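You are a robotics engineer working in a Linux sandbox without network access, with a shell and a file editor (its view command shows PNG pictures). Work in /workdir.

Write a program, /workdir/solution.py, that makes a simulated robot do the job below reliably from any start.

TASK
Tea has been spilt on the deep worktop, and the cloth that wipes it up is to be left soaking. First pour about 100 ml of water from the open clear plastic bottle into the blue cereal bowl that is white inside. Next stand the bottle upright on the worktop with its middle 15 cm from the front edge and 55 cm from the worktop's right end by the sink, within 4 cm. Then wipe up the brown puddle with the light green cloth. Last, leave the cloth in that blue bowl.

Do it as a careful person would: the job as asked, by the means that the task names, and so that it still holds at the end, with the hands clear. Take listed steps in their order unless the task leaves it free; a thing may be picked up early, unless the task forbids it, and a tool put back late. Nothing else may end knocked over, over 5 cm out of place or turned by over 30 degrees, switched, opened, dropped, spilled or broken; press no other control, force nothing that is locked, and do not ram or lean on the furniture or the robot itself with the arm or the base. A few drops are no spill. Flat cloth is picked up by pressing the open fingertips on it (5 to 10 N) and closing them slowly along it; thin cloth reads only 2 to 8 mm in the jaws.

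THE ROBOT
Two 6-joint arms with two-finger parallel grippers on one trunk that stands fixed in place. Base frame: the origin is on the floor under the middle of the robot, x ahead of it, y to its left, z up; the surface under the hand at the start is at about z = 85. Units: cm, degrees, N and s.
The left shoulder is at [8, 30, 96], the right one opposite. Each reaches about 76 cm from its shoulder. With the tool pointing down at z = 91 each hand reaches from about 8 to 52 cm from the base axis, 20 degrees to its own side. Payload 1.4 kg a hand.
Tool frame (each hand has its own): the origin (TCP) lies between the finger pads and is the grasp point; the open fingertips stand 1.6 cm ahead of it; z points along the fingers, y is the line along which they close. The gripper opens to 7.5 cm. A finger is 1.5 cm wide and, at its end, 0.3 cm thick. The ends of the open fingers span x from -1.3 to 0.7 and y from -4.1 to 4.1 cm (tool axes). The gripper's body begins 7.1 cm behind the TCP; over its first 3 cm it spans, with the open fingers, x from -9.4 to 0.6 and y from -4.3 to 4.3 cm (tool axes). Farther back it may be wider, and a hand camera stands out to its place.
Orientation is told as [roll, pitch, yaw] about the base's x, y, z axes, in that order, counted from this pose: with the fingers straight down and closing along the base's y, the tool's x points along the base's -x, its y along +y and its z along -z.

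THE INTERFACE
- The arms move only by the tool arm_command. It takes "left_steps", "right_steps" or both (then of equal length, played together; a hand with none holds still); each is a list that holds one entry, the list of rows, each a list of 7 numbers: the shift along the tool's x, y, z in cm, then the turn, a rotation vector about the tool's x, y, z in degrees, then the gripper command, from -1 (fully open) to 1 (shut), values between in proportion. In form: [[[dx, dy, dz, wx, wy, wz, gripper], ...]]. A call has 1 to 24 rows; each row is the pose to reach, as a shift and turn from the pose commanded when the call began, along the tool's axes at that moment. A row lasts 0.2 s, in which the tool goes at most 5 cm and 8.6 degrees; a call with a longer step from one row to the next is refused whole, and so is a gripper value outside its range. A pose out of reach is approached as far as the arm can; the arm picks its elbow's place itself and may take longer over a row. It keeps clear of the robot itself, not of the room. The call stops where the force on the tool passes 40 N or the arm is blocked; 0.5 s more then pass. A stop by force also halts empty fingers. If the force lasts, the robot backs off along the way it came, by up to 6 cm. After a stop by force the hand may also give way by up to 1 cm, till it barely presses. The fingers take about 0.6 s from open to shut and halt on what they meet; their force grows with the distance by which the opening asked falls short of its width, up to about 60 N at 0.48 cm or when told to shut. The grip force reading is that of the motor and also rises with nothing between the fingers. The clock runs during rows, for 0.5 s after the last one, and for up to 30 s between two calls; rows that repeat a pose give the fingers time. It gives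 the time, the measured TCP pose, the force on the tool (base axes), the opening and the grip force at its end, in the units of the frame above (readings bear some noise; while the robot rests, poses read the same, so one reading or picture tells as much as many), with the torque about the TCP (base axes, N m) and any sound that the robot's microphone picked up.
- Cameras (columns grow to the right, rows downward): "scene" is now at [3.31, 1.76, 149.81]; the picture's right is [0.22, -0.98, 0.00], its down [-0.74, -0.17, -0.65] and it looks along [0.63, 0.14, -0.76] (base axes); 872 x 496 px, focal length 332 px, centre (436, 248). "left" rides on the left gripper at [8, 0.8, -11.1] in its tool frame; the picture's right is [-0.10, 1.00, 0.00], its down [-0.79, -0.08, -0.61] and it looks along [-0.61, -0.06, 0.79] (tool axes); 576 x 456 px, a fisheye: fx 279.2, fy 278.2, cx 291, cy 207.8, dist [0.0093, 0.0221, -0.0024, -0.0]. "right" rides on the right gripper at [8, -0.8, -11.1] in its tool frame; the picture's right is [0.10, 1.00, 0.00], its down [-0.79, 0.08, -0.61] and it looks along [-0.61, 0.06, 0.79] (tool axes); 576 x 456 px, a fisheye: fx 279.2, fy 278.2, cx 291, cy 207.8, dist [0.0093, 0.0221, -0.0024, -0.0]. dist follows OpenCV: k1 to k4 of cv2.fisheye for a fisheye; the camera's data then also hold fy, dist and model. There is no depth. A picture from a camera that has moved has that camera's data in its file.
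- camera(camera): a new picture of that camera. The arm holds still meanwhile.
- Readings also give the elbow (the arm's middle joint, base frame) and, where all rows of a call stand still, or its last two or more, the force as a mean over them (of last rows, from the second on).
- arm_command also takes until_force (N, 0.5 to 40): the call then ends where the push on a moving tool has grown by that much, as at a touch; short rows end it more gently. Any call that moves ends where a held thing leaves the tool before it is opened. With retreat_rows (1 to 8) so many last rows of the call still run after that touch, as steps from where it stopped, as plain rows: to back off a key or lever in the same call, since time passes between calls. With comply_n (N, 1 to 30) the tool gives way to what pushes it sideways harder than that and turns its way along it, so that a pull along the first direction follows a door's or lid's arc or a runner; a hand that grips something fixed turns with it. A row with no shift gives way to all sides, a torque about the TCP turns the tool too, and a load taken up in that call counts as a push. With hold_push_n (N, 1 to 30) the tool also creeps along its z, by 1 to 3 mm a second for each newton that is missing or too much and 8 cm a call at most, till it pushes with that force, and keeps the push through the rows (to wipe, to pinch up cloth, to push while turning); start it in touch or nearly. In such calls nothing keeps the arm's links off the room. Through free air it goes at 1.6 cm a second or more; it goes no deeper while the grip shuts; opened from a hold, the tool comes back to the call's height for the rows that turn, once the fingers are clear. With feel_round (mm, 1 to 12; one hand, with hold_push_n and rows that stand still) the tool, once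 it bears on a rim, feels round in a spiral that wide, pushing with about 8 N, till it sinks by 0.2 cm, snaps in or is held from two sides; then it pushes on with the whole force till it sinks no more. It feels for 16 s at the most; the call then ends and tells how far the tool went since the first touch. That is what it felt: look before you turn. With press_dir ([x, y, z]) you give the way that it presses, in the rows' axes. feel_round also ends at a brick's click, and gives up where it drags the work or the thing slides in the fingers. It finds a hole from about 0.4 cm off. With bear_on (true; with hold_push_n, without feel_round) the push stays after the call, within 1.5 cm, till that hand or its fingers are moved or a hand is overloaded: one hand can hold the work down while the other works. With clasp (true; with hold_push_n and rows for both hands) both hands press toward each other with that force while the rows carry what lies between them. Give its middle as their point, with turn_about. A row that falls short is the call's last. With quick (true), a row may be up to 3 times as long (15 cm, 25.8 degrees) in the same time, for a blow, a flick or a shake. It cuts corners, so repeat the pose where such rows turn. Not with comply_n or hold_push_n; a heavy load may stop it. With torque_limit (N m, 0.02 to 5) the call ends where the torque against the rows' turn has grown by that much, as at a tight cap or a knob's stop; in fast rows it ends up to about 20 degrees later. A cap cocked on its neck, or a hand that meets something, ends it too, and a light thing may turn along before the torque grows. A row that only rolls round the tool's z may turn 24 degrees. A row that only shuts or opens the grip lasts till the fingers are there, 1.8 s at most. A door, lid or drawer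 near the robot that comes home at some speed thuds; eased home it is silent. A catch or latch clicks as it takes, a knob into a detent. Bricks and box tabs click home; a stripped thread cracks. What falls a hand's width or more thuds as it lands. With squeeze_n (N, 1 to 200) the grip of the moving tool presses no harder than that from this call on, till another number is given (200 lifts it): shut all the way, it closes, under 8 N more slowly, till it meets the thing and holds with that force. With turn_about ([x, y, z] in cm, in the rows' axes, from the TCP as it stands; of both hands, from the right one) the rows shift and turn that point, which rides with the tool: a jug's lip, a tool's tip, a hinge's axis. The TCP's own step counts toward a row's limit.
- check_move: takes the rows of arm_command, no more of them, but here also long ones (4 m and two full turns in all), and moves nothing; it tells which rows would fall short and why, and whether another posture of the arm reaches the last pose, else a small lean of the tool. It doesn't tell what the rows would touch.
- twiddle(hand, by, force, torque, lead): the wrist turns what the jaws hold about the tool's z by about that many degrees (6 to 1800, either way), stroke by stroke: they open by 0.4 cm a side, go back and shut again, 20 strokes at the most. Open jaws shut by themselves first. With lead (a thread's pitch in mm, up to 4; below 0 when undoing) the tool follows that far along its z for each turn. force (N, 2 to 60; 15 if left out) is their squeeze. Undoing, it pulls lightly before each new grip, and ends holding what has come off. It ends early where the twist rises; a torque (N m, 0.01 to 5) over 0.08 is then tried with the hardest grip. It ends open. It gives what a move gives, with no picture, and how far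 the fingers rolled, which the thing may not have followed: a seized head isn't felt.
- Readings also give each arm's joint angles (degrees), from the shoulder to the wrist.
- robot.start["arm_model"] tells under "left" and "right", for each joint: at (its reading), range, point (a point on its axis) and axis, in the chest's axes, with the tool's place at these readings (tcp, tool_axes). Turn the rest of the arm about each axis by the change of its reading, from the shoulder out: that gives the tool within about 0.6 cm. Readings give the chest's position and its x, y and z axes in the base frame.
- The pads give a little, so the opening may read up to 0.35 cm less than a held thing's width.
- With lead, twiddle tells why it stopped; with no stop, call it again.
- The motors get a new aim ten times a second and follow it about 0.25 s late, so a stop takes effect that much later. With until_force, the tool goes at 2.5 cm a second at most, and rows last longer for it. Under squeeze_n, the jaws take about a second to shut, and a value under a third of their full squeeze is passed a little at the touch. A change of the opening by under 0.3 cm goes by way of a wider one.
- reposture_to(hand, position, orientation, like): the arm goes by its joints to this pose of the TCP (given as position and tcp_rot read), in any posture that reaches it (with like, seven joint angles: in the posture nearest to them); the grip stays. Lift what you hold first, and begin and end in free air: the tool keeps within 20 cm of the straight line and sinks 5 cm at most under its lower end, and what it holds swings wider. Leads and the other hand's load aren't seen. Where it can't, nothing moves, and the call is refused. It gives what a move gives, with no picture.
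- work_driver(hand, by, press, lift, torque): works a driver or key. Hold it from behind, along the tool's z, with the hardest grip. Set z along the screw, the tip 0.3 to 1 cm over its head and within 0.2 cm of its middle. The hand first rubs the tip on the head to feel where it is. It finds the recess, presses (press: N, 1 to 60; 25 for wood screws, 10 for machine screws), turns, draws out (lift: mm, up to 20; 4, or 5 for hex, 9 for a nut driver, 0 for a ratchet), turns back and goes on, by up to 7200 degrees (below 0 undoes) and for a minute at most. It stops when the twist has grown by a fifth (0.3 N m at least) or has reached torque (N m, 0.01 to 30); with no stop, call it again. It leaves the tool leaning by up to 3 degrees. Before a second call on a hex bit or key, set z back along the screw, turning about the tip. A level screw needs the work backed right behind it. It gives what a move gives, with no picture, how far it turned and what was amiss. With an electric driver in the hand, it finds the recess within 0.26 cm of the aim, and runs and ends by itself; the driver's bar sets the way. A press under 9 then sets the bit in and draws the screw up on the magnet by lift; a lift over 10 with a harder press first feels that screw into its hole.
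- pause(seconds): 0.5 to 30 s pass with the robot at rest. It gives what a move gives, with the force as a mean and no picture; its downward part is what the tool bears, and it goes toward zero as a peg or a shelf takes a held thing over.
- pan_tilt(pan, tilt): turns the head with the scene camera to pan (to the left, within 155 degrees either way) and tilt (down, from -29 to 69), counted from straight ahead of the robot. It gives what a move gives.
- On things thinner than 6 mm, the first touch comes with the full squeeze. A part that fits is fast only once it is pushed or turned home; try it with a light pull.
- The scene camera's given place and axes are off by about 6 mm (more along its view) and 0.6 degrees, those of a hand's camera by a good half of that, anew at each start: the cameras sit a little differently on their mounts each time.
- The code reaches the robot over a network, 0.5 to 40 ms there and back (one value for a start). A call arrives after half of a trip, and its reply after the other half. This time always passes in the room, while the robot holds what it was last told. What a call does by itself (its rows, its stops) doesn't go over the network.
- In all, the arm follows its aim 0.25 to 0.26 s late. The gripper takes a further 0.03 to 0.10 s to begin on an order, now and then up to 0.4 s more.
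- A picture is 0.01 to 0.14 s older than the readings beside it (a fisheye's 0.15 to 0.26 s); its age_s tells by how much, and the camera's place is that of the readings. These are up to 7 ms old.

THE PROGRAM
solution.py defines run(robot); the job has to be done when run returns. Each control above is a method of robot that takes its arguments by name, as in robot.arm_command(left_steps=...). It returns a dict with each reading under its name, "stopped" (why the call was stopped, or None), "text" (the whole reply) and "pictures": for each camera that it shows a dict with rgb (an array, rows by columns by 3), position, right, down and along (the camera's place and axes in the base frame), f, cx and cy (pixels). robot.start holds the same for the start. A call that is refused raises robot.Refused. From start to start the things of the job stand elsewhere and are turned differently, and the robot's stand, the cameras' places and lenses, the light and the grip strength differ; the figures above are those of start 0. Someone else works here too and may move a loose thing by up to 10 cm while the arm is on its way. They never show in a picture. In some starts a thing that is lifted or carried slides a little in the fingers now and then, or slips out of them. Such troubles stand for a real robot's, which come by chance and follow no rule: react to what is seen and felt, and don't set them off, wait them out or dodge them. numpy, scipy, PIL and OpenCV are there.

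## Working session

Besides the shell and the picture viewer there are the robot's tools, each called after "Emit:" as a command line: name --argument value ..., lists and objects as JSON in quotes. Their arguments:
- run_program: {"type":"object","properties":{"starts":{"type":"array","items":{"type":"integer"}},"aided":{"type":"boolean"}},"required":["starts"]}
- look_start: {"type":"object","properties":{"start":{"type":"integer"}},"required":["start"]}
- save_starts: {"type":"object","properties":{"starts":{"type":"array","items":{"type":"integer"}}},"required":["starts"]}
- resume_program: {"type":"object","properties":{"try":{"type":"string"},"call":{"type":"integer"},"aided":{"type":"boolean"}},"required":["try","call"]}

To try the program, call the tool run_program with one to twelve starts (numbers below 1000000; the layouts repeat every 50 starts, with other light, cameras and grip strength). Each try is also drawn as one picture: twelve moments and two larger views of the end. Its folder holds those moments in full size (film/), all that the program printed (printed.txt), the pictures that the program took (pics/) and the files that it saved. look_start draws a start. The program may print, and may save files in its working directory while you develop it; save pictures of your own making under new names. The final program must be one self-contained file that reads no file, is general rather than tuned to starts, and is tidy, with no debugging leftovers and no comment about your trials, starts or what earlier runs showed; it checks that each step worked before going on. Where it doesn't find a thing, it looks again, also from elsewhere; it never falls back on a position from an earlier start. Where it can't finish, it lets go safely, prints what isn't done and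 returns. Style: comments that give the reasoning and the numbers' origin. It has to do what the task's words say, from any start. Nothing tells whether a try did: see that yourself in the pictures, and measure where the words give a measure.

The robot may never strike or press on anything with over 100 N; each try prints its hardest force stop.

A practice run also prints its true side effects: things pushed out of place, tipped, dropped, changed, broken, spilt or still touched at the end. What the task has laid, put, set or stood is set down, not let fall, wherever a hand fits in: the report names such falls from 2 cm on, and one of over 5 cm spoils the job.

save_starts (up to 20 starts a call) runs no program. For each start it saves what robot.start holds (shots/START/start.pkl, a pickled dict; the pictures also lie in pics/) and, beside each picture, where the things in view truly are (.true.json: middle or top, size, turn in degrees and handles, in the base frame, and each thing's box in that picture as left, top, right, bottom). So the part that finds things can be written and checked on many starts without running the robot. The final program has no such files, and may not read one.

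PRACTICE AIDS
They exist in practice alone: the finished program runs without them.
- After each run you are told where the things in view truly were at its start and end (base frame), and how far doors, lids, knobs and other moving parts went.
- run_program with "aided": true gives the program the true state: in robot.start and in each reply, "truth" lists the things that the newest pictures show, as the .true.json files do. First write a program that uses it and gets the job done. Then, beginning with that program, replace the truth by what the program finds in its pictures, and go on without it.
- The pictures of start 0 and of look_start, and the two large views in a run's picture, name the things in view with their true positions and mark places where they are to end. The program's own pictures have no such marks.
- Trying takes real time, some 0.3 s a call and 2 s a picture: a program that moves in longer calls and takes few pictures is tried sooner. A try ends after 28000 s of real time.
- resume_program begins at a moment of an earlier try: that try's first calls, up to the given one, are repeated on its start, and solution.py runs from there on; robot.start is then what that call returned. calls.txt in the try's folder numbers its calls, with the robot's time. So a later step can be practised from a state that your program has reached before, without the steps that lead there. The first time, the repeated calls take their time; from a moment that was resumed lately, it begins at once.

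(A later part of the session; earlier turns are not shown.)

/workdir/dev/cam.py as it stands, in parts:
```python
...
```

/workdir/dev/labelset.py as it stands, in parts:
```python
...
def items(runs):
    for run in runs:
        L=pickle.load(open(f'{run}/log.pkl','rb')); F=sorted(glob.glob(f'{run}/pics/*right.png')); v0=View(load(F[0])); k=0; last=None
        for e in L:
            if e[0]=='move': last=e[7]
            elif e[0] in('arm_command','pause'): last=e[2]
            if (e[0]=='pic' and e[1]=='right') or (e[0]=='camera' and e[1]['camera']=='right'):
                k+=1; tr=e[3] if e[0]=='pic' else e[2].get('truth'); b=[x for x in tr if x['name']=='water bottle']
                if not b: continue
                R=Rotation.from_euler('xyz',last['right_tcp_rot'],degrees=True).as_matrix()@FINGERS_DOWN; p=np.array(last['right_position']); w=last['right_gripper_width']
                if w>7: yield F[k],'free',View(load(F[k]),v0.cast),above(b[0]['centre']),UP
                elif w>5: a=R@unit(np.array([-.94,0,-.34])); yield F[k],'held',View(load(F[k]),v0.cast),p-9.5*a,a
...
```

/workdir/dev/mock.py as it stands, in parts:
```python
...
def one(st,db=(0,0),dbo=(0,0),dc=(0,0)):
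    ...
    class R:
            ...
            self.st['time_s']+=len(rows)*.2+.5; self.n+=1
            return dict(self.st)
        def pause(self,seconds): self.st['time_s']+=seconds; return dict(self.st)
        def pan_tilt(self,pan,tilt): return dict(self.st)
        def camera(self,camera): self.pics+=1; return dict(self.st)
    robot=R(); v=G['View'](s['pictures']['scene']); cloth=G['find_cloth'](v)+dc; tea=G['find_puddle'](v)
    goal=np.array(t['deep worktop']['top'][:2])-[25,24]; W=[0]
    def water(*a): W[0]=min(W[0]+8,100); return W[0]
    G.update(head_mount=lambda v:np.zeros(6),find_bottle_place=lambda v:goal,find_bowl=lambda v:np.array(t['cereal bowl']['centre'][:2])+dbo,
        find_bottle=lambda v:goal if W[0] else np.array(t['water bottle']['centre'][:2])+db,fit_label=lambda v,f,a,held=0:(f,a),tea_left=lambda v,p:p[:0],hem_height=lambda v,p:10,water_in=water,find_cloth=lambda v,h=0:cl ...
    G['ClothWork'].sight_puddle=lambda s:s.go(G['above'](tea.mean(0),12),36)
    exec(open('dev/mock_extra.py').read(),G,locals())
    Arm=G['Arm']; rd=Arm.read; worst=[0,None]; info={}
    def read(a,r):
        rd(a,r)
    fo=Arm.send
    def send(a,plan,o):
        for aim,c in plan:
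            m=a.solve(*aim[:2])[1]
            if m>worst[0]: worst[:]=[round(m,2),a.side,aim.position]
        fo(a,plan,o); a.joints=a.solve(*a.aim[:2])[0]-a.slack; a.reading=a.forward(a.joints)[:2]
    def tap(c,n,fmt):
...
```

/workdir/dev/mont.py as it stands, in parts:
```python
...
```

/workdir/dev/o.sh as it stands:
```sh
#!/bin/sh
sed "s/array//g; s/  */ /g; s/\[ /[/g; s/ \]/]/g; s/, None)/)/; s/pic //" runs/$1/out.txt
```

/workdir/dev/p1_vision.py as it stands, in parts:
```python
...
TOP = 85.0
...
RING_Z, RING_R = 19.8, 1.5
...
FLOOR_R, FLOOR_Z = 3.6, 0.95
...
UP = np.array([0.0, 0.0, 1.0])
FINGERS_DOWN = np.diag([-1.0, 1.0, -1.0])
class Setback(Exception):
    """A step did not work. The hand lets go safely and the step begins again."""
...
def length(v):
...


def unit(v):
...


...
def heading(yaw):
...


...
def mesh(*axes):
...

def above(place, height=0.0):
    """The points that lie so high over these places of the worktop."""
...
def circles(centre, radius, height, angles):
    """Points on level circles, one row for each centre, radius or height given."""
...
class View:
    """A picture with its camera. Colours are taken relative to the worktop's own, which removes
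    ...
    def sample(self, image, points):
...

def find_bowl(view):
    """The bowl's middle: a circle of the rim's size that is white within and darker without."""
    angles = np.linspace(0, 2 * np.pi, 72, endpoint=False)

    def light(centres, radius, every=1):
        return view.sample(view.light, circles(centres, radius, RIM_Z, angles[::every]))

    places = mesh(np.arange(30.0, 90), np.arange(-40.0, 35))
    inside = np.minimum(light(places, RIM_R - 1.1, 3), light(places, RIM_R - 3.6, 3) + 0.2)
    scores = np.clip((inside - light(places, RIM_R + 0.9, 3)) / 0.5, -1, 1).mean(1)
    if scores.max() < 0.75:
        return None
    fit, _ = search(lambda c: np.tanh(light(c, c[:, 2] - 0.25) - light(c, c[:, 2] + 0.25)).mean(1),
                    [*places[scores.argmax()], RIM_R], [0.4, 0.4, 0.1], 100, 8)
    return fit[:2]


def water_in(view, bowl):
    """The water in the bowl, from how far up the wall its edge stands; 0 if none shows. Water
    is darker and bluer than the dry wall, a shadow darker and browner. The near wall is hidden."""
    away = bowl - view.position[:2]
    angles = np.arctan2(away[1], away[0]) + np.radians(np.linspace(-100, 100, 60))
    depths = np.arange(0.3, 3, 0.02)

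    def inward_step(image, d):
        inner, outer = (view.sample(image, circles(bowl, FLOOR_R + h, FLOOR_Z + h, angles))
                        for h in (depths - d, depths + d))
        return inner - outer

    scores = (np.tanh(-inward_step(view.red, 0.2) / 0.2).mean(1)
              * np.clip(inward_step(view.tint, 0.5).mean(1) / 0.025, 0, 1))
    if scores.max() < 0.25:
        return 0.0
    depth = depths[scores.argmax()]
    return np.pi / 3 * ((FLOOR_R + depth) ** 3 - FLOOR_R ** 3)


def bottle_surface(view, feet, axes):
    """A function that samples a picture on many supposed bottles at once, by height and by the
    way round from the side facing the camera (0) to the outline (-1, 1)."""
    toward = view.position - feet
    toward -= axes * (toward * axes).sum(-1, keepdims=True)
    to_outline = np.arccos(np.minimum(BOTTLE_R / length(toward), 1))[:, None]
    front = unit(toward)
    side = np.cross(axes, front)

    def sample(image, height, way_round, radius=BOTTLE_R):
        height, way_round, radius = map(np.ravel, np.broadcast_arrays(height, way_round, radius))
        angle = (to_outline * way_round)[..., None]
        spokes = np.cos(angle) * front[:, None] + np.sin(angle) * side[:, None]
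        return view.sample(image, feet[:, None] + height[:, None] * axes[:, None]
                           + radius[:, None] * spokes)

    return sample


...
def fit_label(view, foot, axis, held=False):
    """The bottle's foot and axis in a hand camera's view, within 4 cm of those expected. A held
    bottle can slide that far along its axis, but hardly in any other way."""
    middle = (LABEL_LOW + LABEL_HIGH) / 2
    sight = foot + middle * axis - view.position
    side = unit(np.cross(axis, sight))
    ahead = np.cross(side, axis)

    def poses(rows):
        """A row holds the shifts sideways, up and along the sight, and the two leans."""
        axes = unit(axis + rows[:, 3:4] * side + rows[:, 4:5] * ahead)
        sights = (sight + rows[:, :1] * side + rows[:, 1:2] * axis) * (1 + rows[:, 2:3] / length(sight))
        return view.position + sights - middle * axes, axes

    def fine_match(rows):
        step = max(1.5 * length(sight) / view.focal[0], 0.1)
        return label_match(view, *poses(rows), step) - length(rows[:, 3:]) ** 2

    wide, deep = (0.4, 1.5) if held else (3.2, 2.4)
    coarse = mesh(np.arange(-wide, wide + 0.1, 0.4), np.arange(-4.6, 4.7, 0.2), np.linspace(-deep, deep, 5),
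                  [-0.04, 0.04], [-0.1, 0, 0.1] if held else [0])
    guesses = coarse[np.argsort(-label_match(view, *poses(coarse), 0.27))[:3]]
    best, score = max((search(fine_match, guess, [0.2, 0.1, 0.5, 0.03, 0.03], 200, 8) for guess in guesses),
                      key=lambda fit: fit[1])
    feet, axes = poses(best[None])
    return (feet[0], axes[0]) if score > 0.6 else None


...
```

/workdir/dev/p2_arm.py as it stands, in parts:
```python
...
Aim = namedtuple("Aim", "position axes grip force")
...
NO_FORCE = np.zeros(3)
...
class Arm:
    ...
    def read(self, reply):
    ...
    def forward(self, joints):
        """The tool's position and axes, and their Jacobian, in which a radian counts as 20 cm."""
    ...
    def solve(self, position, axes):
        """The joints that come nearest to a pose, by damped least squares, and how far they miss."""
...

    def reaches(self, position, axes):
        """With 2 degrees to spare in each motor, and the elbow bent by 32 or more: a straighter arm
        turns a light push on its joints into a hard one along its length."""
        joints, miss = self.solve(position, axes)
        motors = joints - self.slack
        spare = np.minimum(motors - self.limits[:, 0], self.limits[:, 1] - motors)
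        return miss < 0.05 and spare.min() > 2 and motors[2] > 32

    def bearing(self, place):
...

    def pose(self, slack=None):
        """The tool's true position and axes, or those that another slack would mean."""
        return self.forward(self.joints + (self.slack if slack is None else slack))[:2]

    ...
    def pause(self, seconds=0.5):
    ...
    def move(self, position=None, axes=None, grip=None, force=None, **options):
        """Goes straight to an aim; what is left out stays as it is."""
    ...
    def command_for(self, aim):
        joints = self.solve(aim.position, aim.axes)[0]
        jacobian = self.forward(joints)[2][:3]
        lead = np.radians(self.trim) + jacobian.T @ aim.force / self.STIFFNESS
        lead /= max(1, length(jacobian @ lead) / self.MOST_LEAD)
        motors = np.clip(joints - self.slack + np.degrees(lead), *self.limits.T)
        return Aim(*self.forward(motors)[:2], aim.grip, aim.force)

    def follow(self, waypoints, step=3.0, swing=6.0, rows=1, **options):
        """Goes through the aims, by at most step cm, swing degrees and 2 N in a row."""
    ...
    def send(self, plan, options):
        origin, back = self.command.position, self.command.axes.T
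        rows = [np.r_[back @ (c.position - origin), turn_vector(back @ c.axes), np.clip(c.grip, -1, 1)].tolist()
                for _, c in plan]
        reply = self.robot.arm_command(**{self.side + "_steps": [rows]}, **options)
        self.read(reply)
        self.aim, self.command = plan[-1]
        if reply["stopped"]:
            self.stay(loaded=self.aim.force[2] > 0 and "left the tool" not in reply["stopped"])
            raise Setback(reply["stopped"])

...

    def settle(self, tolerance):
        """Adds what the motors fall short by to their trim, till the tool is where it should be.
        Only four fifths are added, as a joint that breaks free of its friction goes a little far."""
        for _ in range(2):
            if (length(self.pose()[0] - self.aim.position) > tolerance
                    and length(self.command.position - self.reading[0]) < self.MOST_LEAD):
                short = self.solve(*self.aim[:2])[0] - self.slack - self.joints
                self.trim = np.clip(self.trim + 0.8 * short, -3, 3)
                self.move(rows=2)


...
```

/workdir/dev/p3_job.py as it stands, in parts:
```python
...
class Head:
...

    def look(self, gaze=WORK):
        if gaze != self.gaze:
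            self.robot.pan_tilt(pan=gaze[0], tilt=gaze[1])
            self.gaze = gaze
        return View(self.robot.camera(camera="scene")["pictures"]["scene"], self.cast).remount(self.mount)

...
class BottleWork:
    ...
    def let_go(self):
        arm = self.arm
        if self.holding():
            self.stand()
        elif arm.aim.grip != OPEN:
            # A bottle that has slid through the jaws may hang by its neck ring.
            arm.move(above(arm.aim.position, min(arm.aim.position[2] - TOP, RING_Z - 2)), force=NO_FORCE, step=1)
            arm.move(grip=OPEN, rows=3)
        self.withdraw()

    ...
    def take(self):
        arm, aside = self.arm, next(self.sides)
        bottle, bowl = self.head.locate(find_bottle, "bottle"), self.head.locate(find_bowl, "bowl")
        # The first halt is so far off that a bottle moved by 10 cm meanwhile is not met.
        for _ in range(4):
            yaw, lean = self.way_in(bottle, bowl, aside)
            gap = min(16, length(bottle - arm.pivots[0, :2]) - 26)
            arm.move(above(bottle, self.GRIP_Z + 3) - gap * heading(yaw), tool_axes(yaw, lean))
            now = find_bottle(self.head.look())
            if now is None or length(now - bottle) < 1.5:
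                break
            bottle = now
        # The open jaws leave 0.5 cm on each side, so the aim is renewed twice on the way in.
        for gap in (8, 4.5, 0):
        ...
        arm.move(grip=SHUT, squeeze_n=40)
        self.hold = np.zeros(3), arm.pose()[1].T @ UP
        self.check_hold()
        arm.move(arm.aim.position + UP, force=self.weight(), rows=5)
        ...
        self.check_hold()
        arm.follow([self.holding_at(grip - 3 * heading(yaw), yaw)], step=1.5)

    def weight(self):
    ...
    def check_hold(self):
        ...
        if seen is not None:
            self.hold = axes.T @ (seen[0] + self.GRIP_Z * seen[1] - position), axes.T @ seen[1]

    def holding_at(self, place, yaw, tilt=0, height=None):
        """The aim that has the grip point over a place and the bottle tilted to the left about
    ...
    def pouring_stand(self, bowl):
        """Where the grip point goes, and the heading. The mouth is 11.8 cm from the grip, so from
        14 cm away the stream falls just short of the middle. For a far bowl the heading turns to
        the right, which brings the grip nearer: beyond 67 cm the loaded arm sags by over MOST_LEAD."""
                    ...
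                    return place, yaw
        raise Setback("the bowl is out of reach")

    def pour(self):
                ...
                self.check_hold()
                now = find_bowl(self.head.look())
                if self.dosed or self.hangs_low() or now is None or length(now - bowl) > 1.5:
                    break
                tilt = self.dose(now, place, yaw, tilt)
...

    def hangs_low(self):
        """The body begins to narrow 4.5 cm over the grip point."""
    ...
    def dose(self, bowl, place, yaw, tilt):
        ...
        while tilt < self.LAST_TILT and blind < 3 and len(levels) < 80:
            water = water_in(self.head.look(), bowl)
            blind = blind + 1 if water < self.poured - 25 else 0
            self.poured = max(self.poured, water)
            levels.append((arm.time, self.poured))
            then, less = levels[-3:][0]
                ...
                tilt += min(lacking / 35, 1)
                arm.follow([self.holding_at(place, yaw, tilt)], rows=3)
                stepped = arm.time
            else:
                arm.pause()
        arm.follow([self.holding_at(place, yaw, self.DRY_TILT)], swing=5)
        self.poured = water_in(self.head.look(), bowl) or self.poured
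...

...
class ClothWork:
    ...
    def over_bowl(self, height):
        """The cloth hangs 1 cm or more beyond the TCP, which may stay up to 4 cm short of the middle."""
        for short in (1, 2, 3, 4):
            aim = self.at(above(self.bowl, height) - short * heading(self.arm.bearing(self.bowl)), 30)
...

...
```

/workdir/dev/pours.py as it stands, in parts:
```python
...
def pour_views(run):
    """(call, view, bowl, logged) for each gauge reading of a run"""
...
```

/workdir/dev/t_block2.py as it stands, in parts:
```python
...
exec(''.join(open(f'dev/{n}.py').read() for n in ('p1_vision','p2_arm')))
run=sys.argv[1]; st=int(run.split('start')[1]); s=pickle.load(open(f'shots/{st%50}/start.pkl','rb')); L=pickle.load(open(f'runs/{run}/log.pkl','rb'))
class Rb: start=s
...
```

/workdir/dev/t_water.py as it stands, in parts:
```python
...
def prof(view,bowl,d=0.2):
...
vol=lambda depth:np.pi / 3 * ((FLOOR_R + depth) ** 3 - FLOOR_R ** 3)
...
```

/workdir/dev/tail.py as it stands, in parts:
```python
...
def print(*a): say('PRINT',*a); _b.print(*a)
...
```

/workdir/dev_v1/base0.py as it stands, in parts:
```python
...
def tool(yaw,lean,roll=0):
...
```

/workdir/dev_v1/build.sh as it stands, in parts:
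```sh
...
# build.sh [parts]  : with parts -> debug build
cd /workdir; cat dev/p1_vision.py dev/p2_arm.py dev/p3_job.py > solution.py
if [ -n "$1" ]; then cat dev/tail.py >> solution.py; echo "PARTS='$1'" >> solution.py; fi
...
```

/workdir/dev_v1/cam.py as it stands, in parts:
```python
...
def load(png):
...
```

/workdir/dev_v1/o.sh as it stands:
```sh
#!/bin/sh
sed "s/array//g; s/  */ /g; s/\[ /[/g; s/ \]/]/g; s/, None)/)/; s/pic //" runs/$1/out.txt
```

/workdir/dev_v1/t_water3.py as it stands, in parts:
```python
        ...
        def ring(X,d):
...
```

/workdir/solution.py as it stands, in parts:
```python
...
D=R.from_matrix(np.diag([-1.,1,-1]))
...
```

```bash
cd /workdir && cat > dev/t_slack.py <<'E'
import pickle,sys,numpy as np
np.set_printoptions(precision=2,suppress=True,linewidth=200)
exec(''.join(open(f'dev/{n}.py').read() for n in ('p1_vision','p2_arm')))
s=pickle.load(open(f'shots/10/start.pkl','rb')); L=pickle.load(open(f'runs/010_start10/log.pkl','rb'))
class Rb: start=s
arm=Arm(Rb,'right'); arm.read(L[2][2]); arm.read(L[16][2]); arm.read(L[18][2]); print(arm.joints,arm.mount)
bottle=np.array([66.18,-35.34]); seen=np.array([65.02,-35.94,89.59]),unit(np.array([-0.09,0.05,0.99]))
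position, axes = arm.pose()
own_grip, own_axis = axes.T @ (seen[0] + 9.5 * seen[1] - position), axes.T @ seen[1]
for name,f in (('tanh',lambda o:np.tanh(o/.8)),('lin',lambda o:o/.8),('lin2',lambda o:o/2),('asinh',lambda o:np.arcsinh(o/.8))):
    def misfit(slack):
        position, axes = arm.pose(slack)
        off = position + axes @ own_grip - above(bottle, 9.5)
        return np.r_[f(off[:2]), off[2] / 0.15, (axes @ own_axis)[:2] / 0.035, slack / Arm.SLACK]
    r=least_squares(misfit, np.zeros(6), diff_step=1e-3); p,a=arm.pose(r.x)
    print(name,r.x,p+a@own_grip-above(bottle,9.5),a@own_axis,r.cost)
E
python3 dev/t_slack.py; F=$(ls runs/010_start10/pics/*right.png | head -3); python3 dev/show.py 60,-30 30 3 $F
```

```text
[ -4.51  -1.82 135.44 -23.72  89.99  -0.01] [ 0.    0.    0.   -0.52  0.12  0.52]
tanh [-0.02  0.15  0.25  6.78 -0.22  1.21] [-3.66  0.07  0.03] [0.03 0.02 1.  ] 2.9549497133695746
lin [ 0.02  0.49  0.15  6.31 -0.53  1.13] [-3.48  0.24  0.08] [0.03 0.02 1.  ] 12.38847186809685
lin2 [ 0.01  0.21  0.23  6.7  -0.39  1.16] [-3.62  0.17  0.04] [0.03 0.02 1.  ] 4.102801612802366
asinh [-0.01  0.19  0.24  6.73 -0.26  1.2 ] [-3.64  0.09  0.04] [0.03 0.02 1.  ] 4.924525876410069
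```

View /workdir/pics/v.png

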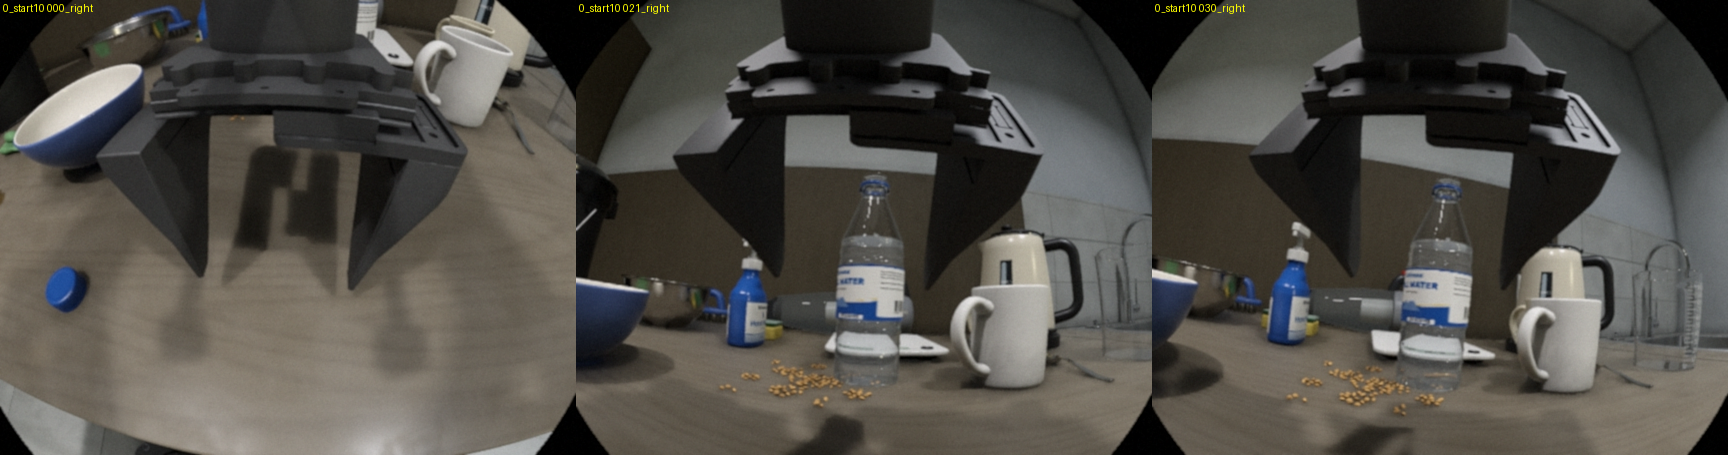

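```bash
cd /workdir && cat > dev/t_slack2.py <<'E'
import re,sys,numpy as np
np.set_printoptions(precision=1,suppress=True,linewidth=200)
num=lambda l:np.array(l[l.index('[')+1:l.index(']')].replace(',',' ').split(),float)
for run in sys.argv[1:]:
    o=[]; sl=0; w=7.5
    for l in open(f'{run}/out.txt'):
        if "('water'" in l: tr=num(l[l.index("('water'"):])
        if 'find_bottle [' in l and not o: o.append(f'head {num(l)-tr[:2]}')
        if 'slack right' in l: sl=num(l)[3]
        if ' r p [' in l: w=float(l.split(' w ')[1].split()[0])
        if 'fit_label [' in l and w>7:
            x=num(l); o.append(f'{sl:.1f}:{x[:3]+10.6*x[3:6]-tr}')
    print(run[5:],*o[:8])
E
python3 dev/t_slack2.py runs/010_start{9,37,61,3,32,30,22,10}
```

```text
010_start9 head [ 0.7 -0. ] 0.0:[ 0.6  0.1 -3. ] -4.4:[ 2.1  0.2 -0. ] -4.5:[ 2.3  0.1 -0. ]
010_start37 head [ 0.5 -0.2] 0.0:[ 0.4 -0.  -0.7] -0.9:[ 0.5 -0.2  0.1] -0.8:[ 0.7 -0.1  0. ]
010_start61 head [ 0.7 -0.1] 0.0:[ 0.3  0.1 -0.4] -0.5:[ 0.5 -0.2  0. ] -0.8:[ 0.6 -0.1  0.1] -0.8:[ 0.5 -0.2 -0.2] -0.7:[ 0.6 -0.5  0.1] -0.8:[ 1.  -0.5  0.2] -0.1:[ 0.3  0.1 -0.3]
010_start3 head [ 0.5 -0.4] 0.0:[0.2 0.1 0.6] 0.8:[-0.2 -0.3  0. ] 0.6:[ 0.3 -0.7  0.2]
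010_start32 head [ 0.6 -0.1] 0.0:[ 0.1 -0.9  0.6] 0.9:[-0.2 -0.2  0.2] 0.9:[-0.2  0.2  0.1]
010_start30 head [0.8 0. ] 0.0:[-0.2  0.3  1. ] 1.4:[-0.5 -0.1  0.1] 1.6:[-0.5 -0.2  0. ] 1.4:[-0.5  0.2 -0.2] 1.1:[-0.4 -0.3  0.1] 1.4:[-0.4 -0.1  0. ]
010_start22 head [0.5 0.2] 0.0:[-0.6  0.6  2.5] 3.5:[-1.5  0.2  0.2] 4.1:[-1.2  0.4  0.2] 4.6:[-1.4 -0.1 -0.4] 3.9:[-1.5 -0.2  0.1] 3.8:[-1.4 -0.2  0. ]
010_start10 head [ 1.  -0.2] 0.0:[-1.1 -0.3  4.5] 0.0:[-1.1  0.2  4.3] 0.0:[-1.1 -0.3  4. ] 0.0:[-1.1  0.1  4.5] 0.0:[-1.1  0.2  4.3] 0.0:[-1.1 -0.3  4. ]
```

```bash
cd /workdir && cat > dev/t_slack3.py <<'E'
import pickle,sys,re,numpy as np
np.set_printoptions(precision=2,suppress=True,linewidth=200)
exec(''.join(open(f'dev/{n}.py').read() for n in ('p1_vision','p2_arm')))
num=lambda l:np.array(l[l.index('[')+1:l.index(']')].replace(',',' ').split(),float)
for run in sys.argv[1:]:
    st=int(run.split('start')[1]); s=pickle.load(open(f'shots/{st%50}/start.pkl','rb')); L=pickle.load(open(f'{run}/log.pkl','rb'))
    class Rb: start=s
    arm=Arm(Rb,'right'); home=arm.joints; D=[]; sl=np.zeros(6); done=0
    for l in open(f'{run}/out.txt'):
        if "('water'" in l: tr=num(l[l.index("('water'"):])
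        if 'slack right' in l: sl=num(l)
        if 'pic right' in l:
            n=int(num(l)[0])
            for e in L[done:n]:
                if 'right_position' in e[2]: arm.read(e[2])
            done=n
        if 'fit_label [' in l:
            x=num(l); p,A=arm.pose(sl); g=x[:3]+9.5*x[3:6]; D.append((arm.joints,A.T@(g+1.1*x[3:6]-p),tr,arm.width<7))
    J=arm.forward(home)[2]; B=np.degrees(np.linalg.inv(J))*np.r_[.4,.4,.4,np.radians([3,4,3])*20]
    def res(sl,shift=0): return np.array([arm.forward(j+sl)[0]+arm.forward(j+sl)[1]@o+shift-t for j,o,t,h in D])
    M={'free':lambda x:(x*4,0),'now':lambda x:(x*Arm.SLACK,0),'home':lambda x:(B@x,0),'shift':lambda x:(x*Arm.SLACK,arm.forward(home)[0]-arm.forward(home+x*Arm.SLACK*[0,0,0,1,1,1])[0])}
    print(run,len(D))
    for k,f in M.items():
        r=least_squares(lambda x:np.r_[res(*f(x)).ravel()/.3,x],np.zeros(6)); print('  ',k,f(r.x)[0],'rms',res(*f(r.x)).std(0),res(*f(r.x)).mean(0),'prior %.1f'%(r.x@r.x),'home err',arm.forward(home+f(r.x)[0])[0]+f(r.x)[1]-arm.forward(home)[0])
print(B)
E
python3 dev/t_slack3.py runs/010_start{9,37,30,22}
```

```text
runs/010_start9 9
   free [-0.18 -5.37  7.19 -6.19 -0.09 -3.38] rms [0.74 0.21 0.76] [ 0.33  0.05 -0.09] prior 8.1 home err [-0.64 -0.33 -0.03]
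   now [-0.38 -3.88  1.06  2.75 -0.57 -1.54] rms [0.73 0.21 0.82] [ 0.86  0.12 -0.25] prior 100.7 home err [-1.28 -0.16  1.95]
   home [-0.31 -5.31  7.74 -7.43 -0.36 -2.1 ] rms [0.76 0.21 0.74] [ 0.33  0.06 -0.07] prior 3.9 home err [-0.44 -0.23 -0.33]
   shift [-0.47  0.16  1.06 -6.57  0.05 -0.77] rms [0.52 0.34 0.22] [0.06 0.03 0.05] prior 8.9 home err [-0.61 -0.29 -0.51]
runs/010_start37 9
   free [ 0.14 -1.57  1.77 -0.15  0.36  1.39] rms [0.32 0.15 0.35] [ 0.15  0.01 -0.01] prior 0.5 home err [-0.69  0.09  0.24]
   now [ 0.16 -1.09  0.29  1.65  0.4   0.85] rms [0.28 0.15 0.36] [ 0.3   0.02 -0.05] prior 8.3 home err [-0.71  0.04  0.63]
   home [ 0.16 -1.54  2.23 -1.12  0.37  0.9 ] rms [0.34 0.15 0.32] [ 0.19  0.01 -0.01] prior 1.9 home err [-0.54  0.06 -0.01]
   shift [-0.01  0.36  0.56 -2.32 -0.2   0.69] rms [0.26 0.14 0.1 ] [0.04 0.   0.03] prior 2.5 home err [-0.36 -0.   -0.4 ]
runs/010_start30 16
   free [ 0.27  0.64 -0.64  1.75  0.93  0.99] rms [0.25 0.11 0.15] [ 0.   -0.01  0.01] prior 0.4 home err [-0.47 -0.03  0.01]
   now [ 0.21  0.5  -0.2   1.16  0.69  0.73] rms [0.26 0.11 0.14] [-0.03 -0.02  0.03] prior 2.4 home err [-0.44 -0.03 -0.11]
   home [ 0.29  0.67 -0.55  1.5   0.95  0.76] rms [0.25 0.11 0.14] [ 0.01 -0.    0.02] prior 1.4 home err [-0.41 -0.05 -0.06]
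   shift [0.1  0.26 0.5  0.33 1.25 0.06] rms [0.27 0.12 0.12] [ 0.03 -0.    0.03] prior 2.2 home err [-0.31  0.06 -0.32]
runs/010_start22 17
   free [-1.3   2.06 -0.94  2.22 -1.93  3.62] rms [0.37 0.24 0.29] [-0.07 -0.03  0.05] prior 1.8 home err [-0.68  0.09 -0.62]
   now [-0.85  1.81 -0.49  1.84 -0.95  1.62] rms [0.38 0.25 0.25] [-0.21 -0.04  0.1 ] prior 27.2 home err [-0.74 -0.09 -0.67]
   home [-1.18  2.09 -1.2   2.64 -1.69  2.53] rms [0.37 0.25 0.29] [-0.05 -0.02  0.06] prior 7.9 home err [-0.72  0.01 -0.51]
   shift [-0.22  0.43  0.73  2.15 -0.44  1.13] rms [0.39 0.28 0.19] [ 0.02 -0.02  0.03] prior 4.3 home err [-0.45 -0.12 -0.47]
[[ 0.    0.6   0.   -1.31  0.01  0.34]
 [ 0.85 -0.   -0.25  0.01  3.74 -0.01]
 [-1.26  0.01 -0.58 -0.03 -4.88  0.02]
 [ 0.42 -0.    0.82  0.03  5.14 -0.02]
 [ 0.    0.    0.   -3.01  0.02 -0.02]
 [ 0.    0.6   0.   -1.29  0.01 -2.66]]
```

```bash
cd /workdir && dev/o.sh 010_start61 | sed -n '28,42p;57,72p' | grep -v fit_label | cut -c1-110; echo; dev/o.sh 010_start30 | grep -n "" | sed -n '100,135p' | grep -v fit_label| cut -c1-120; python3 - <<'E'
import pickle
s=pickle.load(open('shots/22/start.pkl','rb')); print(s['arm_model']['right']['at'],s['right_joint angles'],s['arm_model']['right']['tcp'],s['right_position'])
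E
```

```text
 [27] right
 slack right [-0.02 0.09 0.06 -0.76 0.29 -1.03]
[28] t=25.1 r p [72.67 -19.98 94.66] lean 70 err [-0.21 -0.01 0.14] [-0.1 0.2 -0.1] F 0.0 w 7.49 2s
[29] t=26.5 r p [72.78 -19.98 94.63] lean 70 err [-0.11 -0.01 0.11] [-0. 0.4 -0.3] F 0.0 w 6.01 3s
 [31] right ('water', [72.3, -19.9, 95.7], 0)
 hold [-0.15 0.11 0.45] [-0.95 -0.01 -0.31]
[32] t=29.2 r p [72.91 -19.92 95.32] lean 70 err [0.03 0.05 -0.2] [0.1 0.3 -0.1] F 4.3 w 6.01 4s
[33] t=30.5 r p [72.99 -19.89 96.76] lean 69 err [0.11 0.08 -1.75] [-0. 1.4 -0.1] F 4.3 w 6.01 3s
 [35] right ('water', [72.5, -19.7, 97.5], 1)
 hold [-0.11 0.07 0.46] [-0.95 -0.02 -0.32]
[37] t=34.2 r p [70.66 -20.24 108.92] lean 78 err [1.2 0.31 3.88] [1.7 -6.7 -0.] F 4.3 w 0.0 4s
PRINT Setback: stopped in row 5 (right hand): the held thing left the tool; the commanded pose is now the meas
[48] t=49.2 r p [64.87 -20.53 94.61] lean 70 err [-0.04 0.31 0.11] [0.6 -0.1 -0.2] F 0.0 w 7.49 3s
 [50] right
 slack right [0.02 0.06 0.04 -0.84 0.08 -0.95]
[51] t=51.5 r p [68.19 -20.43 94.68] lean 70 err [-0.19 0.31 0.17] [0.6 -0.2 0.] F 0.0 w 7.49 3s
[52] t=52.5 r p [68.42 -20.61 94.51] lean 70 err [0.04 0.13 -0.] [0.1 -0.1 -0.] F 0.0 w 7.49 3s
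 [54] right
 slack right [0.05 -0. 0. -0.11 0.04 -1.16]
[55] t=55.0 r p [73.12 -20.34 94.69] lean 70 err [0.06 0.14 0.19] [-0.2 0.3 -0.2] F 0.0 w 7.49 3s
[56] t=56.9 r p [73.14 -20.36 94.71] lean 70 err [0.08 0.12 0.21] [-0.1 0.3 0.2] F 0.0 w 5.89 5s
 [58] right ('water', [72.3, -20.1, 95.7], 0)
 hold [0.18 0.03 0.01] [-0.95 -0.02 -0.31]
[59] t=59.7 r p [73.22 -20.28 95.2] lean 70 err [0.15 0.21 -0.3] [-0.2 0.1 0.2] F 4.3 w 5.89 6s
[60] t=61.8 r p [74.42 -20.5 101.88] lean 76 err [1.35 -0.02 3.38] [0.8 -6.2 -0.2] F 4.3 w 3.71 7s

100: find_bottle [56.92 -20.56]
101: [80] scene
102: find_bowl [69.04 4.54]
103:[81] t=91.1 r p [40.63 -20.36 96.7] lean 69 err [-0.3 -0.22 -0.8] [-0.3 1.3 -0.3] F 0.0 w 7.5 4s
104: [82] scene
105: find_bottle [56.97 -20.57]
106: [84] right
108: slack right [-0.01 0.04 0.05 1.15 0.36 -1.3]
109:[85] t=94.1 r p [47.44 -20.4 93.8] lean 69 err [-0.45 -0.08 -0.71] [-0.1 0.6 -0.4] F 0.0 w 7.5 3s
110:[86] t=95.1 r p [48. -20.29 94.46] lean 70 err [0.11 0.04 -0.06] [0.4 -0. 0.] F 0.0 w 7.5 1s
111: [88] right
113: slack right [0.02 0.04 0.03 1.37 -0. -0.89]
114:[89] t=97.5 r p [51.39 -20.52 94.66] lean 70 err [0.03 0.05 0.15] [0.6 -0.4 0.1] F 0.0 w 7.5 3s
115: [91] right
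117: slack right [0.03 0.1 0.1 1.1 -0.03 -0.78]
118:[92] t=100.1 r p [55.97 -20.72 94.76] lean 71 err [0.03 0.03 0.24] [0.7 -0.8 -0.1] F 0.0 w 7.5 3s
119:[93] t=101.2 r p [56.03 -20.7 94.8] lean 71 err [0.08 0.05 0.28] [0.4 -0.7 0.2] F 0.0 w 6.04 2s
120: [95] right ('water', [56.3, -20.6, 95.7], 0)
122: hold [0.09 -0.04 0.28] [-0.96 -0.01 -0.29]
123:[96] t=103.9 r p [56.17 -20.86 95.06] lean 70 err [0.22 -0.12 -0.47] [0.3 -0.1 0.1] F 4.3 w 6.04 4s
124:[97] t=105.3 r p [56.26 -20.8 97.74] lean 70 err [0.31 -0.06 -0.78] [0.1 0.4 0.1] F 4.3 w 6.04 4s
125: [99] right ('water', [56.5, -20.6, 98.4], 2)
127: hold [-0. -0.04 0.33] [-0.95 -0.01 -0.31]
128:[101] t=109.5 r p [53.95 -20.67 108.7] lean 79 err [1.32 -0.06 3.6] [2.6 -7.1 0.2] F 4.3 w 0.0 7s
129:PRINT Setback: stopped in row 5 (right hand): the held thing left the tool; the commanded pose is now the measured o
130:[102] t=111.2 r p [54.78 -20.42 106.58] lean 85 err [0.88 0.15 3.78] [1.9 -6.3 0.3] F 0.0 w 0.0 3s
131:[103] t=113.0 r p [54.89 -20.34 106.86] lean 86 err [0.99 0.23 4.06] [1.9 -7.1 0.5] F 0.0 w 7.49 3s
132:[104] t=115.5 r p [36.35 -20.06 104.79] lean 80 err [0.44 0.15 0.49] [0.3 -0.5 0.4] F 0.0 w 7.49 7s
133:[105] t=117.8 r p [31.96 -44.96 98.88] lean 70 err [-0. 0.02 -0.12] [0.3 0.4 0.2] F 0.0 w 7.49 15s
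134: [106] scene ('water', [42.0, -25.3, 88.1], 90)
135: find_bottle None
[-0.31, 26.71, 0.0, 93.31, 59.56, 90.24, -0.29] [-0.3, 26.7, 0.0, 93.3, 59.6, 90.2, -0.3] [39.86, -30.28, -7.54] [39.87, -30.29, 88.45]
```

```bash
cd /workdir && cat > dev/t_w4.py <<'E'
import sys;sys.path.insert(0,'dev')
from t_water import *
def sc(v,b,lo):
    dp,s=prof(v,b); k=dp>=lo; x=np.sort(s[k],1)[:,12:42].mean(1); return vol(dp[k][x.argmax()]),x.max()*1000
for run in sys.argv[1:]:
    print(run[5:],*['%.0f(%.0f)'%sc(v,b,.5) for f,v,b,w in pour_views(run) if w<30][:17])
o=[]
for st in range(38):
    v=View(load(f'shots/{st}/pics/000_scene.png')); b=find_bowl(v); P=circles(b,np.array([4.5,5,5.5]),np.array([1.85,2.35,2.85]),np.linspace(-1.5,1.5,30))
    o.append(f'{st}:%.0f(%.0f)'%sc(v,b,.5)+f'/{np.median((v.sample(v.rgb,P)*v.cast).min(-1)):.0f}')
print(*o)
E
python3 dev/t_w4.py runs/010_start{3,9,22,32,37,61}
```

```text
010_start3 23(8) 23(7) 23(8) 39(8) 38(12) 23(6) 23(17) 23(44) 24(61)
010_start9 23(-1) 23(-3) 23(-1) 23(2) 23(0) 23(2) 23(3) 111(8) 38(10) 28(54)
010_start22 23(5) 23(6) 29(2) 23(6) 23(4) 23(2) 23(3) 23(3) 23(7) 23(7) 25(5) 70(5) 23(9) 23(6) 23(42) 38(60) 61(66)
010_start32 23(18) 23(15) 27(13) 25(24) 23(32) 23(73)
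010_start37 23(15) 23(14) 29(19) 30(19) 28(16) 23(24) 27(78)
010_start61 23(9) 23(10) 23(11) 23(11) 23(16) 23(17) 23(65) 42(76)
0:23(-2)/205 1:23(0)/233 2:23(1)/184 3:23(1)/241 4:23(1)/220 5:23(3)/238 6:23(-1)/225 7:23(1)/213 8:23(2)/223 9:23(6)/210 10:23(2)/211 11:23(-0)/246 12:23(2)/225 13:23(-0)/239 14:23(1)/250 15:23(-1)/197 16:23(-4)/225 17:98(0)/255 18:23(1)/239 19:23(1)/235 20:23(2)/227 21:23(1)/224 22:23(2)/247 23:23(0)/247 24:23(-1)/221 25:23(2)/245 26:23(4)/225 27:23(1)/254 28:88(0)/255 29:23(1)/238 30:23(-1)/202 31:23(2)/231 32:23(-0)/202 33:23(2)/213 34:23(-2)/207 35:23(-2)/204 36:23(-3)/164 37:23(2)/253
```

```bash
cd /workdir && rm -rf dev_v2 && cp -r dev dev_v2 && python3 - <<'E'
def edit(path,pairs):
    s=open(path).read()
    for a,b in pairs:
        assert s.count(a)==1,(path,a,s.count(a)); s=s.replace(a,b)
    open(path,'w').write(s)
def between(path,a,b):
    s=open(path).read(); return s[s.index(a):s.index(b,s.index(a))]
P='dev/p1_vision.py'
edit(P,[(between(P,'def water_in','def bottle_surface'),'''def water_in(view, bowl):
    """The water in the bowl, from how far up the wall its edge stands; 0 if under 23 ml show.
    Water is some 8 % darker than the dry wall. The near wall is hidden, and of the rest only the
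    middling half counts, which leaves out the stream, the fingers and their shadows."""
    away = bowl - view.position[:2]
    angles = np.arctan2(away[1], away[0]) + np.radians(np.linspace(-100, 100, 60))
    depths, grey = np.arange(0.5, 3, 0.02), np.log(view.rgb.mean(-1) + 10)
    wet, dry = (view.sample(grey, circles(bowl, FLOOR_R + h, FLOOR_Z + h, angles)) for h in (depths - 0.2, depths + 0.2))
    steps = np.sort(dry - wet)[:, 12:42].mean(1)
    if steps.max() < 0.04:
        return 0.0
    return np.pi / 3 * ((FLOOR_R + depths[steps.argmax()]) ** 3 - FLOOR_R ** 3)


'''),
('''def find_bowl(view):
    """The bowl's middle: a circle of the rim's size that is white within and darker without."""
''','''def find_bowl(view, near=None):
    """The bowl's middle: a circle of the rim's size that is white within and darker without.
    Where it is only sought near a known place, half of it may be hidden."""
'''),
('''    places = mesh(np.arange(30.0, 90), np.arange(-40.0, 35))
''','''    places, least = mesh(np.arange(30.0, 90), np.arange(-40.0, 35)), 0.75
    if near is not None:
        places, least = places[length(places - near) < 1.2], 0.5
'''),
("    if scores.max() < 0.75:\n","    if scores.max() < least:\n"),
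('''within 4 cm of those expected. A held
    bottle can slide that far along its axis, but hardly in any other way."""''','''some cm from those expected. A held
    bottle can slide along its axis, but hardly in any other way."""'''),
('''    wide, deep = (0.4, 1.5) if held else (3.2, 2.4)
    coarse = mesh(np.arange(-wide, wide + 0.1, 0.4), np.arange(-4.6, 4.7, 0.2), np.linspace(-deep, deep, 5),
                  [-0.04, 0.04], [-0.1, 0, 0.1] if held else [0])
''','''    wide, tall, deep = (0.4, 4.6, 1.5) if held else (3.2, 6.4, 2.4)
    coarse = mesh(np.arange(-wide, wide + 0.1, 0.4), np.arange(-tall, tall + 0.1, 0.2), np.linspace(-deep, deep, 5),
                  [0] if held else [-0.04, 0.04], [0])
'''),
("step) - length(rows[:, 3:]) ** 2","step) - (20 if held else 1) * length(rows[:, 3:]) ** 2"),
])
P='dev/p2_arm.py'
edit(P,[
('''    def reaches(self, position, axes):''','''    def offset(self, slack):
        """The readings are set so that in the starting pose the wrist's slack only turns the tool."""
        return self.zero_position - self.forward(self.zero + slack * [0, 0, 0, 1, 1, 1])[0]

    def links_for(self, position, axes):
        """The links' angles for a true pose, and how far they miss it."""
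        return self.solve(position - self.offset(self.slack), axes)

    def reaches(self, position, axes):'''),
('''        joints, miss = self.solve(position, axes)
        motors = joints - self.slack
''','''        links, miss = self.links_for(position, axes)
        motors = links - self.slack
'''),
(between(P,'    def pose(','    def look('),'''    def pose(self, slack=None, motors=None):
        """The tool's true position and axes, or those that another slack or other motor angles would mean."""
        slack, motors = self.slack if slack is None else slack, self.joints if motors is None else motors
        position, axes, _ = self.forward(motors + slack)
        return position + self.offset(slack), axes

    def set_slack(self, slack):
        position, axes = self.pose(slack, self.links_for(*self.aim[:2])[0] - self.slack)
        self.aim, self.slack = self.aim._replace(position=position, axes=axes), slack

'''),
('''        joints = self.solve(aim.position, aim.axes)[0]
        jacobian = self.forward(joints)[2][:3]
''','''        links = self.links_for(aim.position, aim.axes)[0]
        jacobian = self.forward(links)[2][:3]
'''),
("np.clip(joints - self.slack + np.degrees(lead)","np.clip(links - self.slack + np.degrees(lead)"),
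(between(P,'        if reply["stopped"]:','    def settle('),'''        stop = reply["stopped"]
        if not stop:
            return
        # An arm that has got to its aim and rests there under a load or a press is at times taken for blocked.
        if "blocked" in stop and self.aim.force.any() and length((self.pose()[0] - self.aim.position)[:2]) < 3:
            self.hold_at(self.aim)
            return
        loaded = self.aim.force[2] > 0 and "left the tool" not in stop
        self.stay(self.aim.force if loaded else NO_FORCE)
        raise Setback(stop)

    def hold_at(self, aim):
        """Orders a nearby aim outright. Rows count from the commanded pose, which after a stop is
        one that no reading gives, and very short ones are the likeliest to end as blocked."""
        command = self.command_for(aim)
        angles = Rotation.from_matrix(command.axes @ FINGERS_DOWN).as_euler("xyz", degrees=True)
        self.read(self.robot.reposture_to(hand=self.side, position=command.position.tolist(),
                                          orientation=angles.tolist(), like=np.insert(self.joints, 2, 0).tolist()))
        self.aim, self.command = aim, command

    def stay(self, force=NO_FORCE):
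        self.aim = Aim(*self.pose(), self.aim.grip, force)
        self.command = Aim(*self.reading, self.aim.grip, force)
        self.hold_at(self.aim)

'''),
('''                short = self.solve(*self.aim[:2])[0]''','''                short = self.links_for(*self.aim[:2])[0]'''),
("                self.move(rows=2)\n","                self.hold_at(self.aim)\n"),
])
P='dev/p3_job.py'
edit(P,[
('''            # A bottle that has slid through the jaws may hang by its neck ring.
            arm.move(above(arm.aim.position, min(arm.aim.position[2] - TOP, RING_Z - 2)), force=NO_FORCE, step=1)
''','''            # A bottle that has slid through the jaws stands right under them, so they open where they are.
            arm.stay()
'''),
('''        self.hold = np.zeros(3), arm.pose()[1].T @ UP
''','''        # The jaws set the bottle square to the line along which they close.
        self.hold = np.zeros(3), unit(arm.pose()[1].T @ UP * [1, 0, 1])
'''),
('''        arm.follow([self.holding_at(grip - 3 * heading(yaw), yaw)], step=1.5)
''','''        # As straight up as the reach allows.
        aims = [self.holding_at(grip - back * heading(yaw), yaw) for back in range(4)]
        arm.follow([next((aim for aim in aims if arm.reaches(*aim[:2])), aims[-1])], step=1)
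'''),
("            self.hold = axes.T @ (seen[0] + self.GRIP_Z * seen[1] - position), axes.T @ seen[1]\n","            self.hold = axes.T @ (seen[0] + self.GRIP_Z * seen[1] - position), self.hold[1]\n"),
(between(P,'        14 cm away the stream','        raise Setback("the bowl is out of reach")'),'''        14 cm away the stream falls just short of the middle. For a far bowl the grip stays a little
        short, and the heading turns to the right, but not so far that the wrist hides the bowl."""
        arm = self.arm
        for aside, short in ((0, 0), (0, 1), (5, 1), (5, 2), (10, 2), (15, 2), (20, 3)):
            yaw = arm.bearing(bowl) - aside
            place = above(bowl) - 14 * heading(yaw + 90) - short * heading(yaw)
            if all(arm.reaches(*self.holding_at(place, yaw, tilt)[:2]) for tilt in (self.FIRST_TILT, 85)):
                return place, yaw
'''),
('''                now = find_bowl(self.head.look())
                if self.dosed or self.hangs_low() or now is None or length(now - bowl) > 1.5:
''','''                now = find_bowl(self.head.look(), near=bowl)
                if self.dosed or self.hangs_low() or now is None:
'''),
('''            water = water_in(self.head.look(), bowl)
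''','''            water = water_in(self.head.look(), bowl)
            # The edge of rippling water reads a millimetre lower than at rest, which is 10 ml.
            water += 10 * (water > 0)
'''),
('''                arm.follow([self.holding_at(place, yaw, tilt)], rows=3)
                stepped = arm.time
            else:
                arm.pause()
''','''                arm.hold_at(self.holding_at(place, yaw, tilt))
                stepped = arm.time
            if not self.poured or stepped < arm.time:
                arm.pause()
'''),
('''The cloth hangs 1 cm or more beyond the TCP, which may stay up to 4 cm short of the middle."""
        for short in (1, 2, 3, 4):''','''The cloth hangs some 2 cm beyond the TCP, which may stay up to 4 cm short of the middle."""
        for short in (2, 3, 4):'''),
('''            now = find_bowl(self.head.look())
            if now is not None and length(now - self.bowl) < 1.5:
''','''            if find_bowl(self.head.look(), near=self.bowl) is not None:
'''),
])
E
cat dev/mock_extra.py; sed -i "s/a.joints=a.solve(\*a.aim\[:2\])\[0\]-a.slack/a.joints=a.links_for(*a.aim[:2])[0]-a.slack/; s/find_bowl=lambda v:/find_bowl=lambda v,near=0:/" dev/mock.py && python3 - <<'E'
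s=open('/workdir/dev/mock.py').read()
s=s.replace("        def pause(self,seconds)","        def reposture_to(self,hand,position,orientation,like):\n            self.st[hand+'_position']=position; self.st[hand+'_tcp_rot']=orientation; self.st['time_s']+=.7; return dict(self.st)\n        def pause(self,seconds)")
open('/workdir/dev/mock.py','w').write(s)
E
python3 dev/mock.py | grep -v "^Done" | sed 's/time //; s/calls.*worst//; s/cpu [0-9.]*//'
```

```text
0 98  0.01 right [ 35.75 -29.1   98.39]  (0, 70) (0, 55) (1.0, 30) 7 (5.0, 2, 30)
1 101  0.01 right [ 35.73 -29.07  98.38]  (0, 70) (0, 59) (1.0, 44) 7 (5.0, 2, 44)
2 100  0.01 right [ 35.73 -29.09  98.38]  (0, 70) (0, 61) (1.0, 42) 7 (5.0, 2, 38)
3 101  0.01 right [ 35.73 -29.08  98.39]  (0, 70) (0, 67) (2.0, 50) 7 (6.5, 2, 64)
4 101  0.01 right [ 26.9  -29.76  94.71]  (0, 70) (0, 52) (1.0, 36) 7 (5.0, 2, 32)
5 100  0.01 right [ 35.76 -29.03  98.38]  (0, 70) (0, 62) (1.0, 40) 7 (5.0, 2, 32)
6 98  0.01 right [ 27.11 -29.96  94.67]  (0, 70) (0, 53) (1.0, 32) 7 (5.0, 2, 30)
7 99  0.01 right [ 47.04 -23.72  96.  ]  (0, 70) (0, 61) (1.0, 28) 7 (5.0, 2, 30)
8 99  0.01 right [ 27.13 -29.76  94.65]  (0, 70) (0, 54) (1.0, 38) 7 (5.0, 2, 32)
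9 101  0.01 right [ 35.72 -29.11  98.4 ]  (16, 70) (0, 54) (1.0, 48) 7 (5.0, 2, 40)
10 102  0.01 right [ 35.75 -29.08  98.37]  (0, 70) (0, 55) (1.0, 40) 7 (5.0, 2, 36)
11 101  0.01 right [ 35.73 -29.09  98.38]  (0, 70) (0, 59) (1.0, 50) 7 (5.0, 2, 42)
12 100  0.01 right [ 35.75 -29.03  98.38]  (0, 70) (0, 57) (1.0, 30) 7 (5.0, 2, 30)
13 99  0.01 right [ 35.74 -29.08  98.39]  (0, 70) (0, 60) (1.0, 44) 7 (5.0, 2, 34)
14 102  0.01 right [ 35.72 -29.08  98.38]  (0, 70) (0, 58) (1.0, 46) 7 (5.0, 2, 54)
15 100  0.01 right [ 35.74 -29.06  98.39]  (0, 70) (0, 64) (1.0, 30) 7 (5.0, 2, 46)
16 100  0.01 right [ 35.76 -29.07  98.39]  (0, 70) (0, 60) (1.0, 32) 7 (5.0, 2, 32)
17 100  0.01 right [ 35.74 -29.09  98.38]  (0, 70) (0, 61) (1.0, 44) 7 (5.0, 2, 34)
18 99  0.01 right [ 35.75 -29.08  98.39]  (0, 70) (0, 56) (1.0, 46) 7 (5.0, 2, 30)
19 99  0.01 right [ 26.91 -29.79  94.67]  (0, 70) (0, 61) (1.0, 34) 7 (5.0, 2, 36)
20 100  0.01 right [ 35.7  -29.1   98.38]  (0, 70) (0, 59) (1.0, 40) 7 (5.0, 2, 30)
21 100  0.01 right [ 35.76 -29.07  98.38]  (0, 70) (0, 57) (1.0, 44) 7 (5.0, 2, 30)
22 95  0.01 right [ 35.72 -29.11  98.38]  (0, 70) (0, 56) (1.0, 40) 5 (5.0, 2, 30)
23 100  0.01 right [ 35.73 -29.04  98.38]  (0, 70) (0, 61) (1.0, 46) 7 (5.0, 2, 36)
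24 100  0.01 left [34.02 35.16 95.8 ]  (0, 70) (0, 59) (1.0, 44) 7 (5.0, 2, 50)
25 101  0.01 right [ 35.7  -29.09  98.38]  (0, 70) (0, 65) (1.0, 44) 7 (5.0, 2, 50)
26 100  0.01 right [ 35.77 -29.1   98.38]  (0, 70) (0, 59) (1.0, 40) 7 (5.0, 2, 30)
27 100  0.01 right [ 35.71 -29.1   98.38]  (0, 70) (0, 65) (1.0, 40) 7 (5.0, 2, 36)
28 99  0.01 right [ 35.73 -29.05  98.38]  (0, 70) (0, 59) (1.0, 32) 7 (5.0, 2, 30)
29 101  0.01 right [ 35.74 -29.12  98.38]  (0, 70) (0, 71) (1.0, 50) 7 (5.0, 2, 48)
30 100  0.01 right [ 35.73 -29.05  98.39]  (0, 70) (0, 73) (1.0, 50) 7 (5.0, 2, 48)
31 101  0.01 right [ 35.75 -29.11  98.39]  (0, 70) (0, 66) (2.0, 50) 7 (5.0, 2, 48)
32 102  0.01 right [ 35.73 -29.07  98.38]  (0, 70) (0, 54) (1.0, 46) 7 (5.0, 2, 52)
33 101  0.01 right [ 35.74 -29.1   98.39]  (0, 70) (0, 63) (1.0, 50) 7 (5.0, 2, 38)
34 100  0.01 right [ 35.73 -29.11  98.38]  (0, 70) (0, 57) (1.0, 32) 7 (5.0, 2, 30)
35 100  0.01 right [ 35.72 -29.04  98.38]  (0, 70) (0, 63) (1.0, 40) 7 (5.0, 2, 34)
36 100  0.01 right [ 35.74 -29.08  98.41]  (0, 70) (0, 64) (1.0, 50) 7 (5.0, 2, 42)
37 101  0.01 right [ 35.74 -29.08  98.38]  (0, 70) (0, 62) (3.2, 50) 7 (5.0, 2, 42)
```

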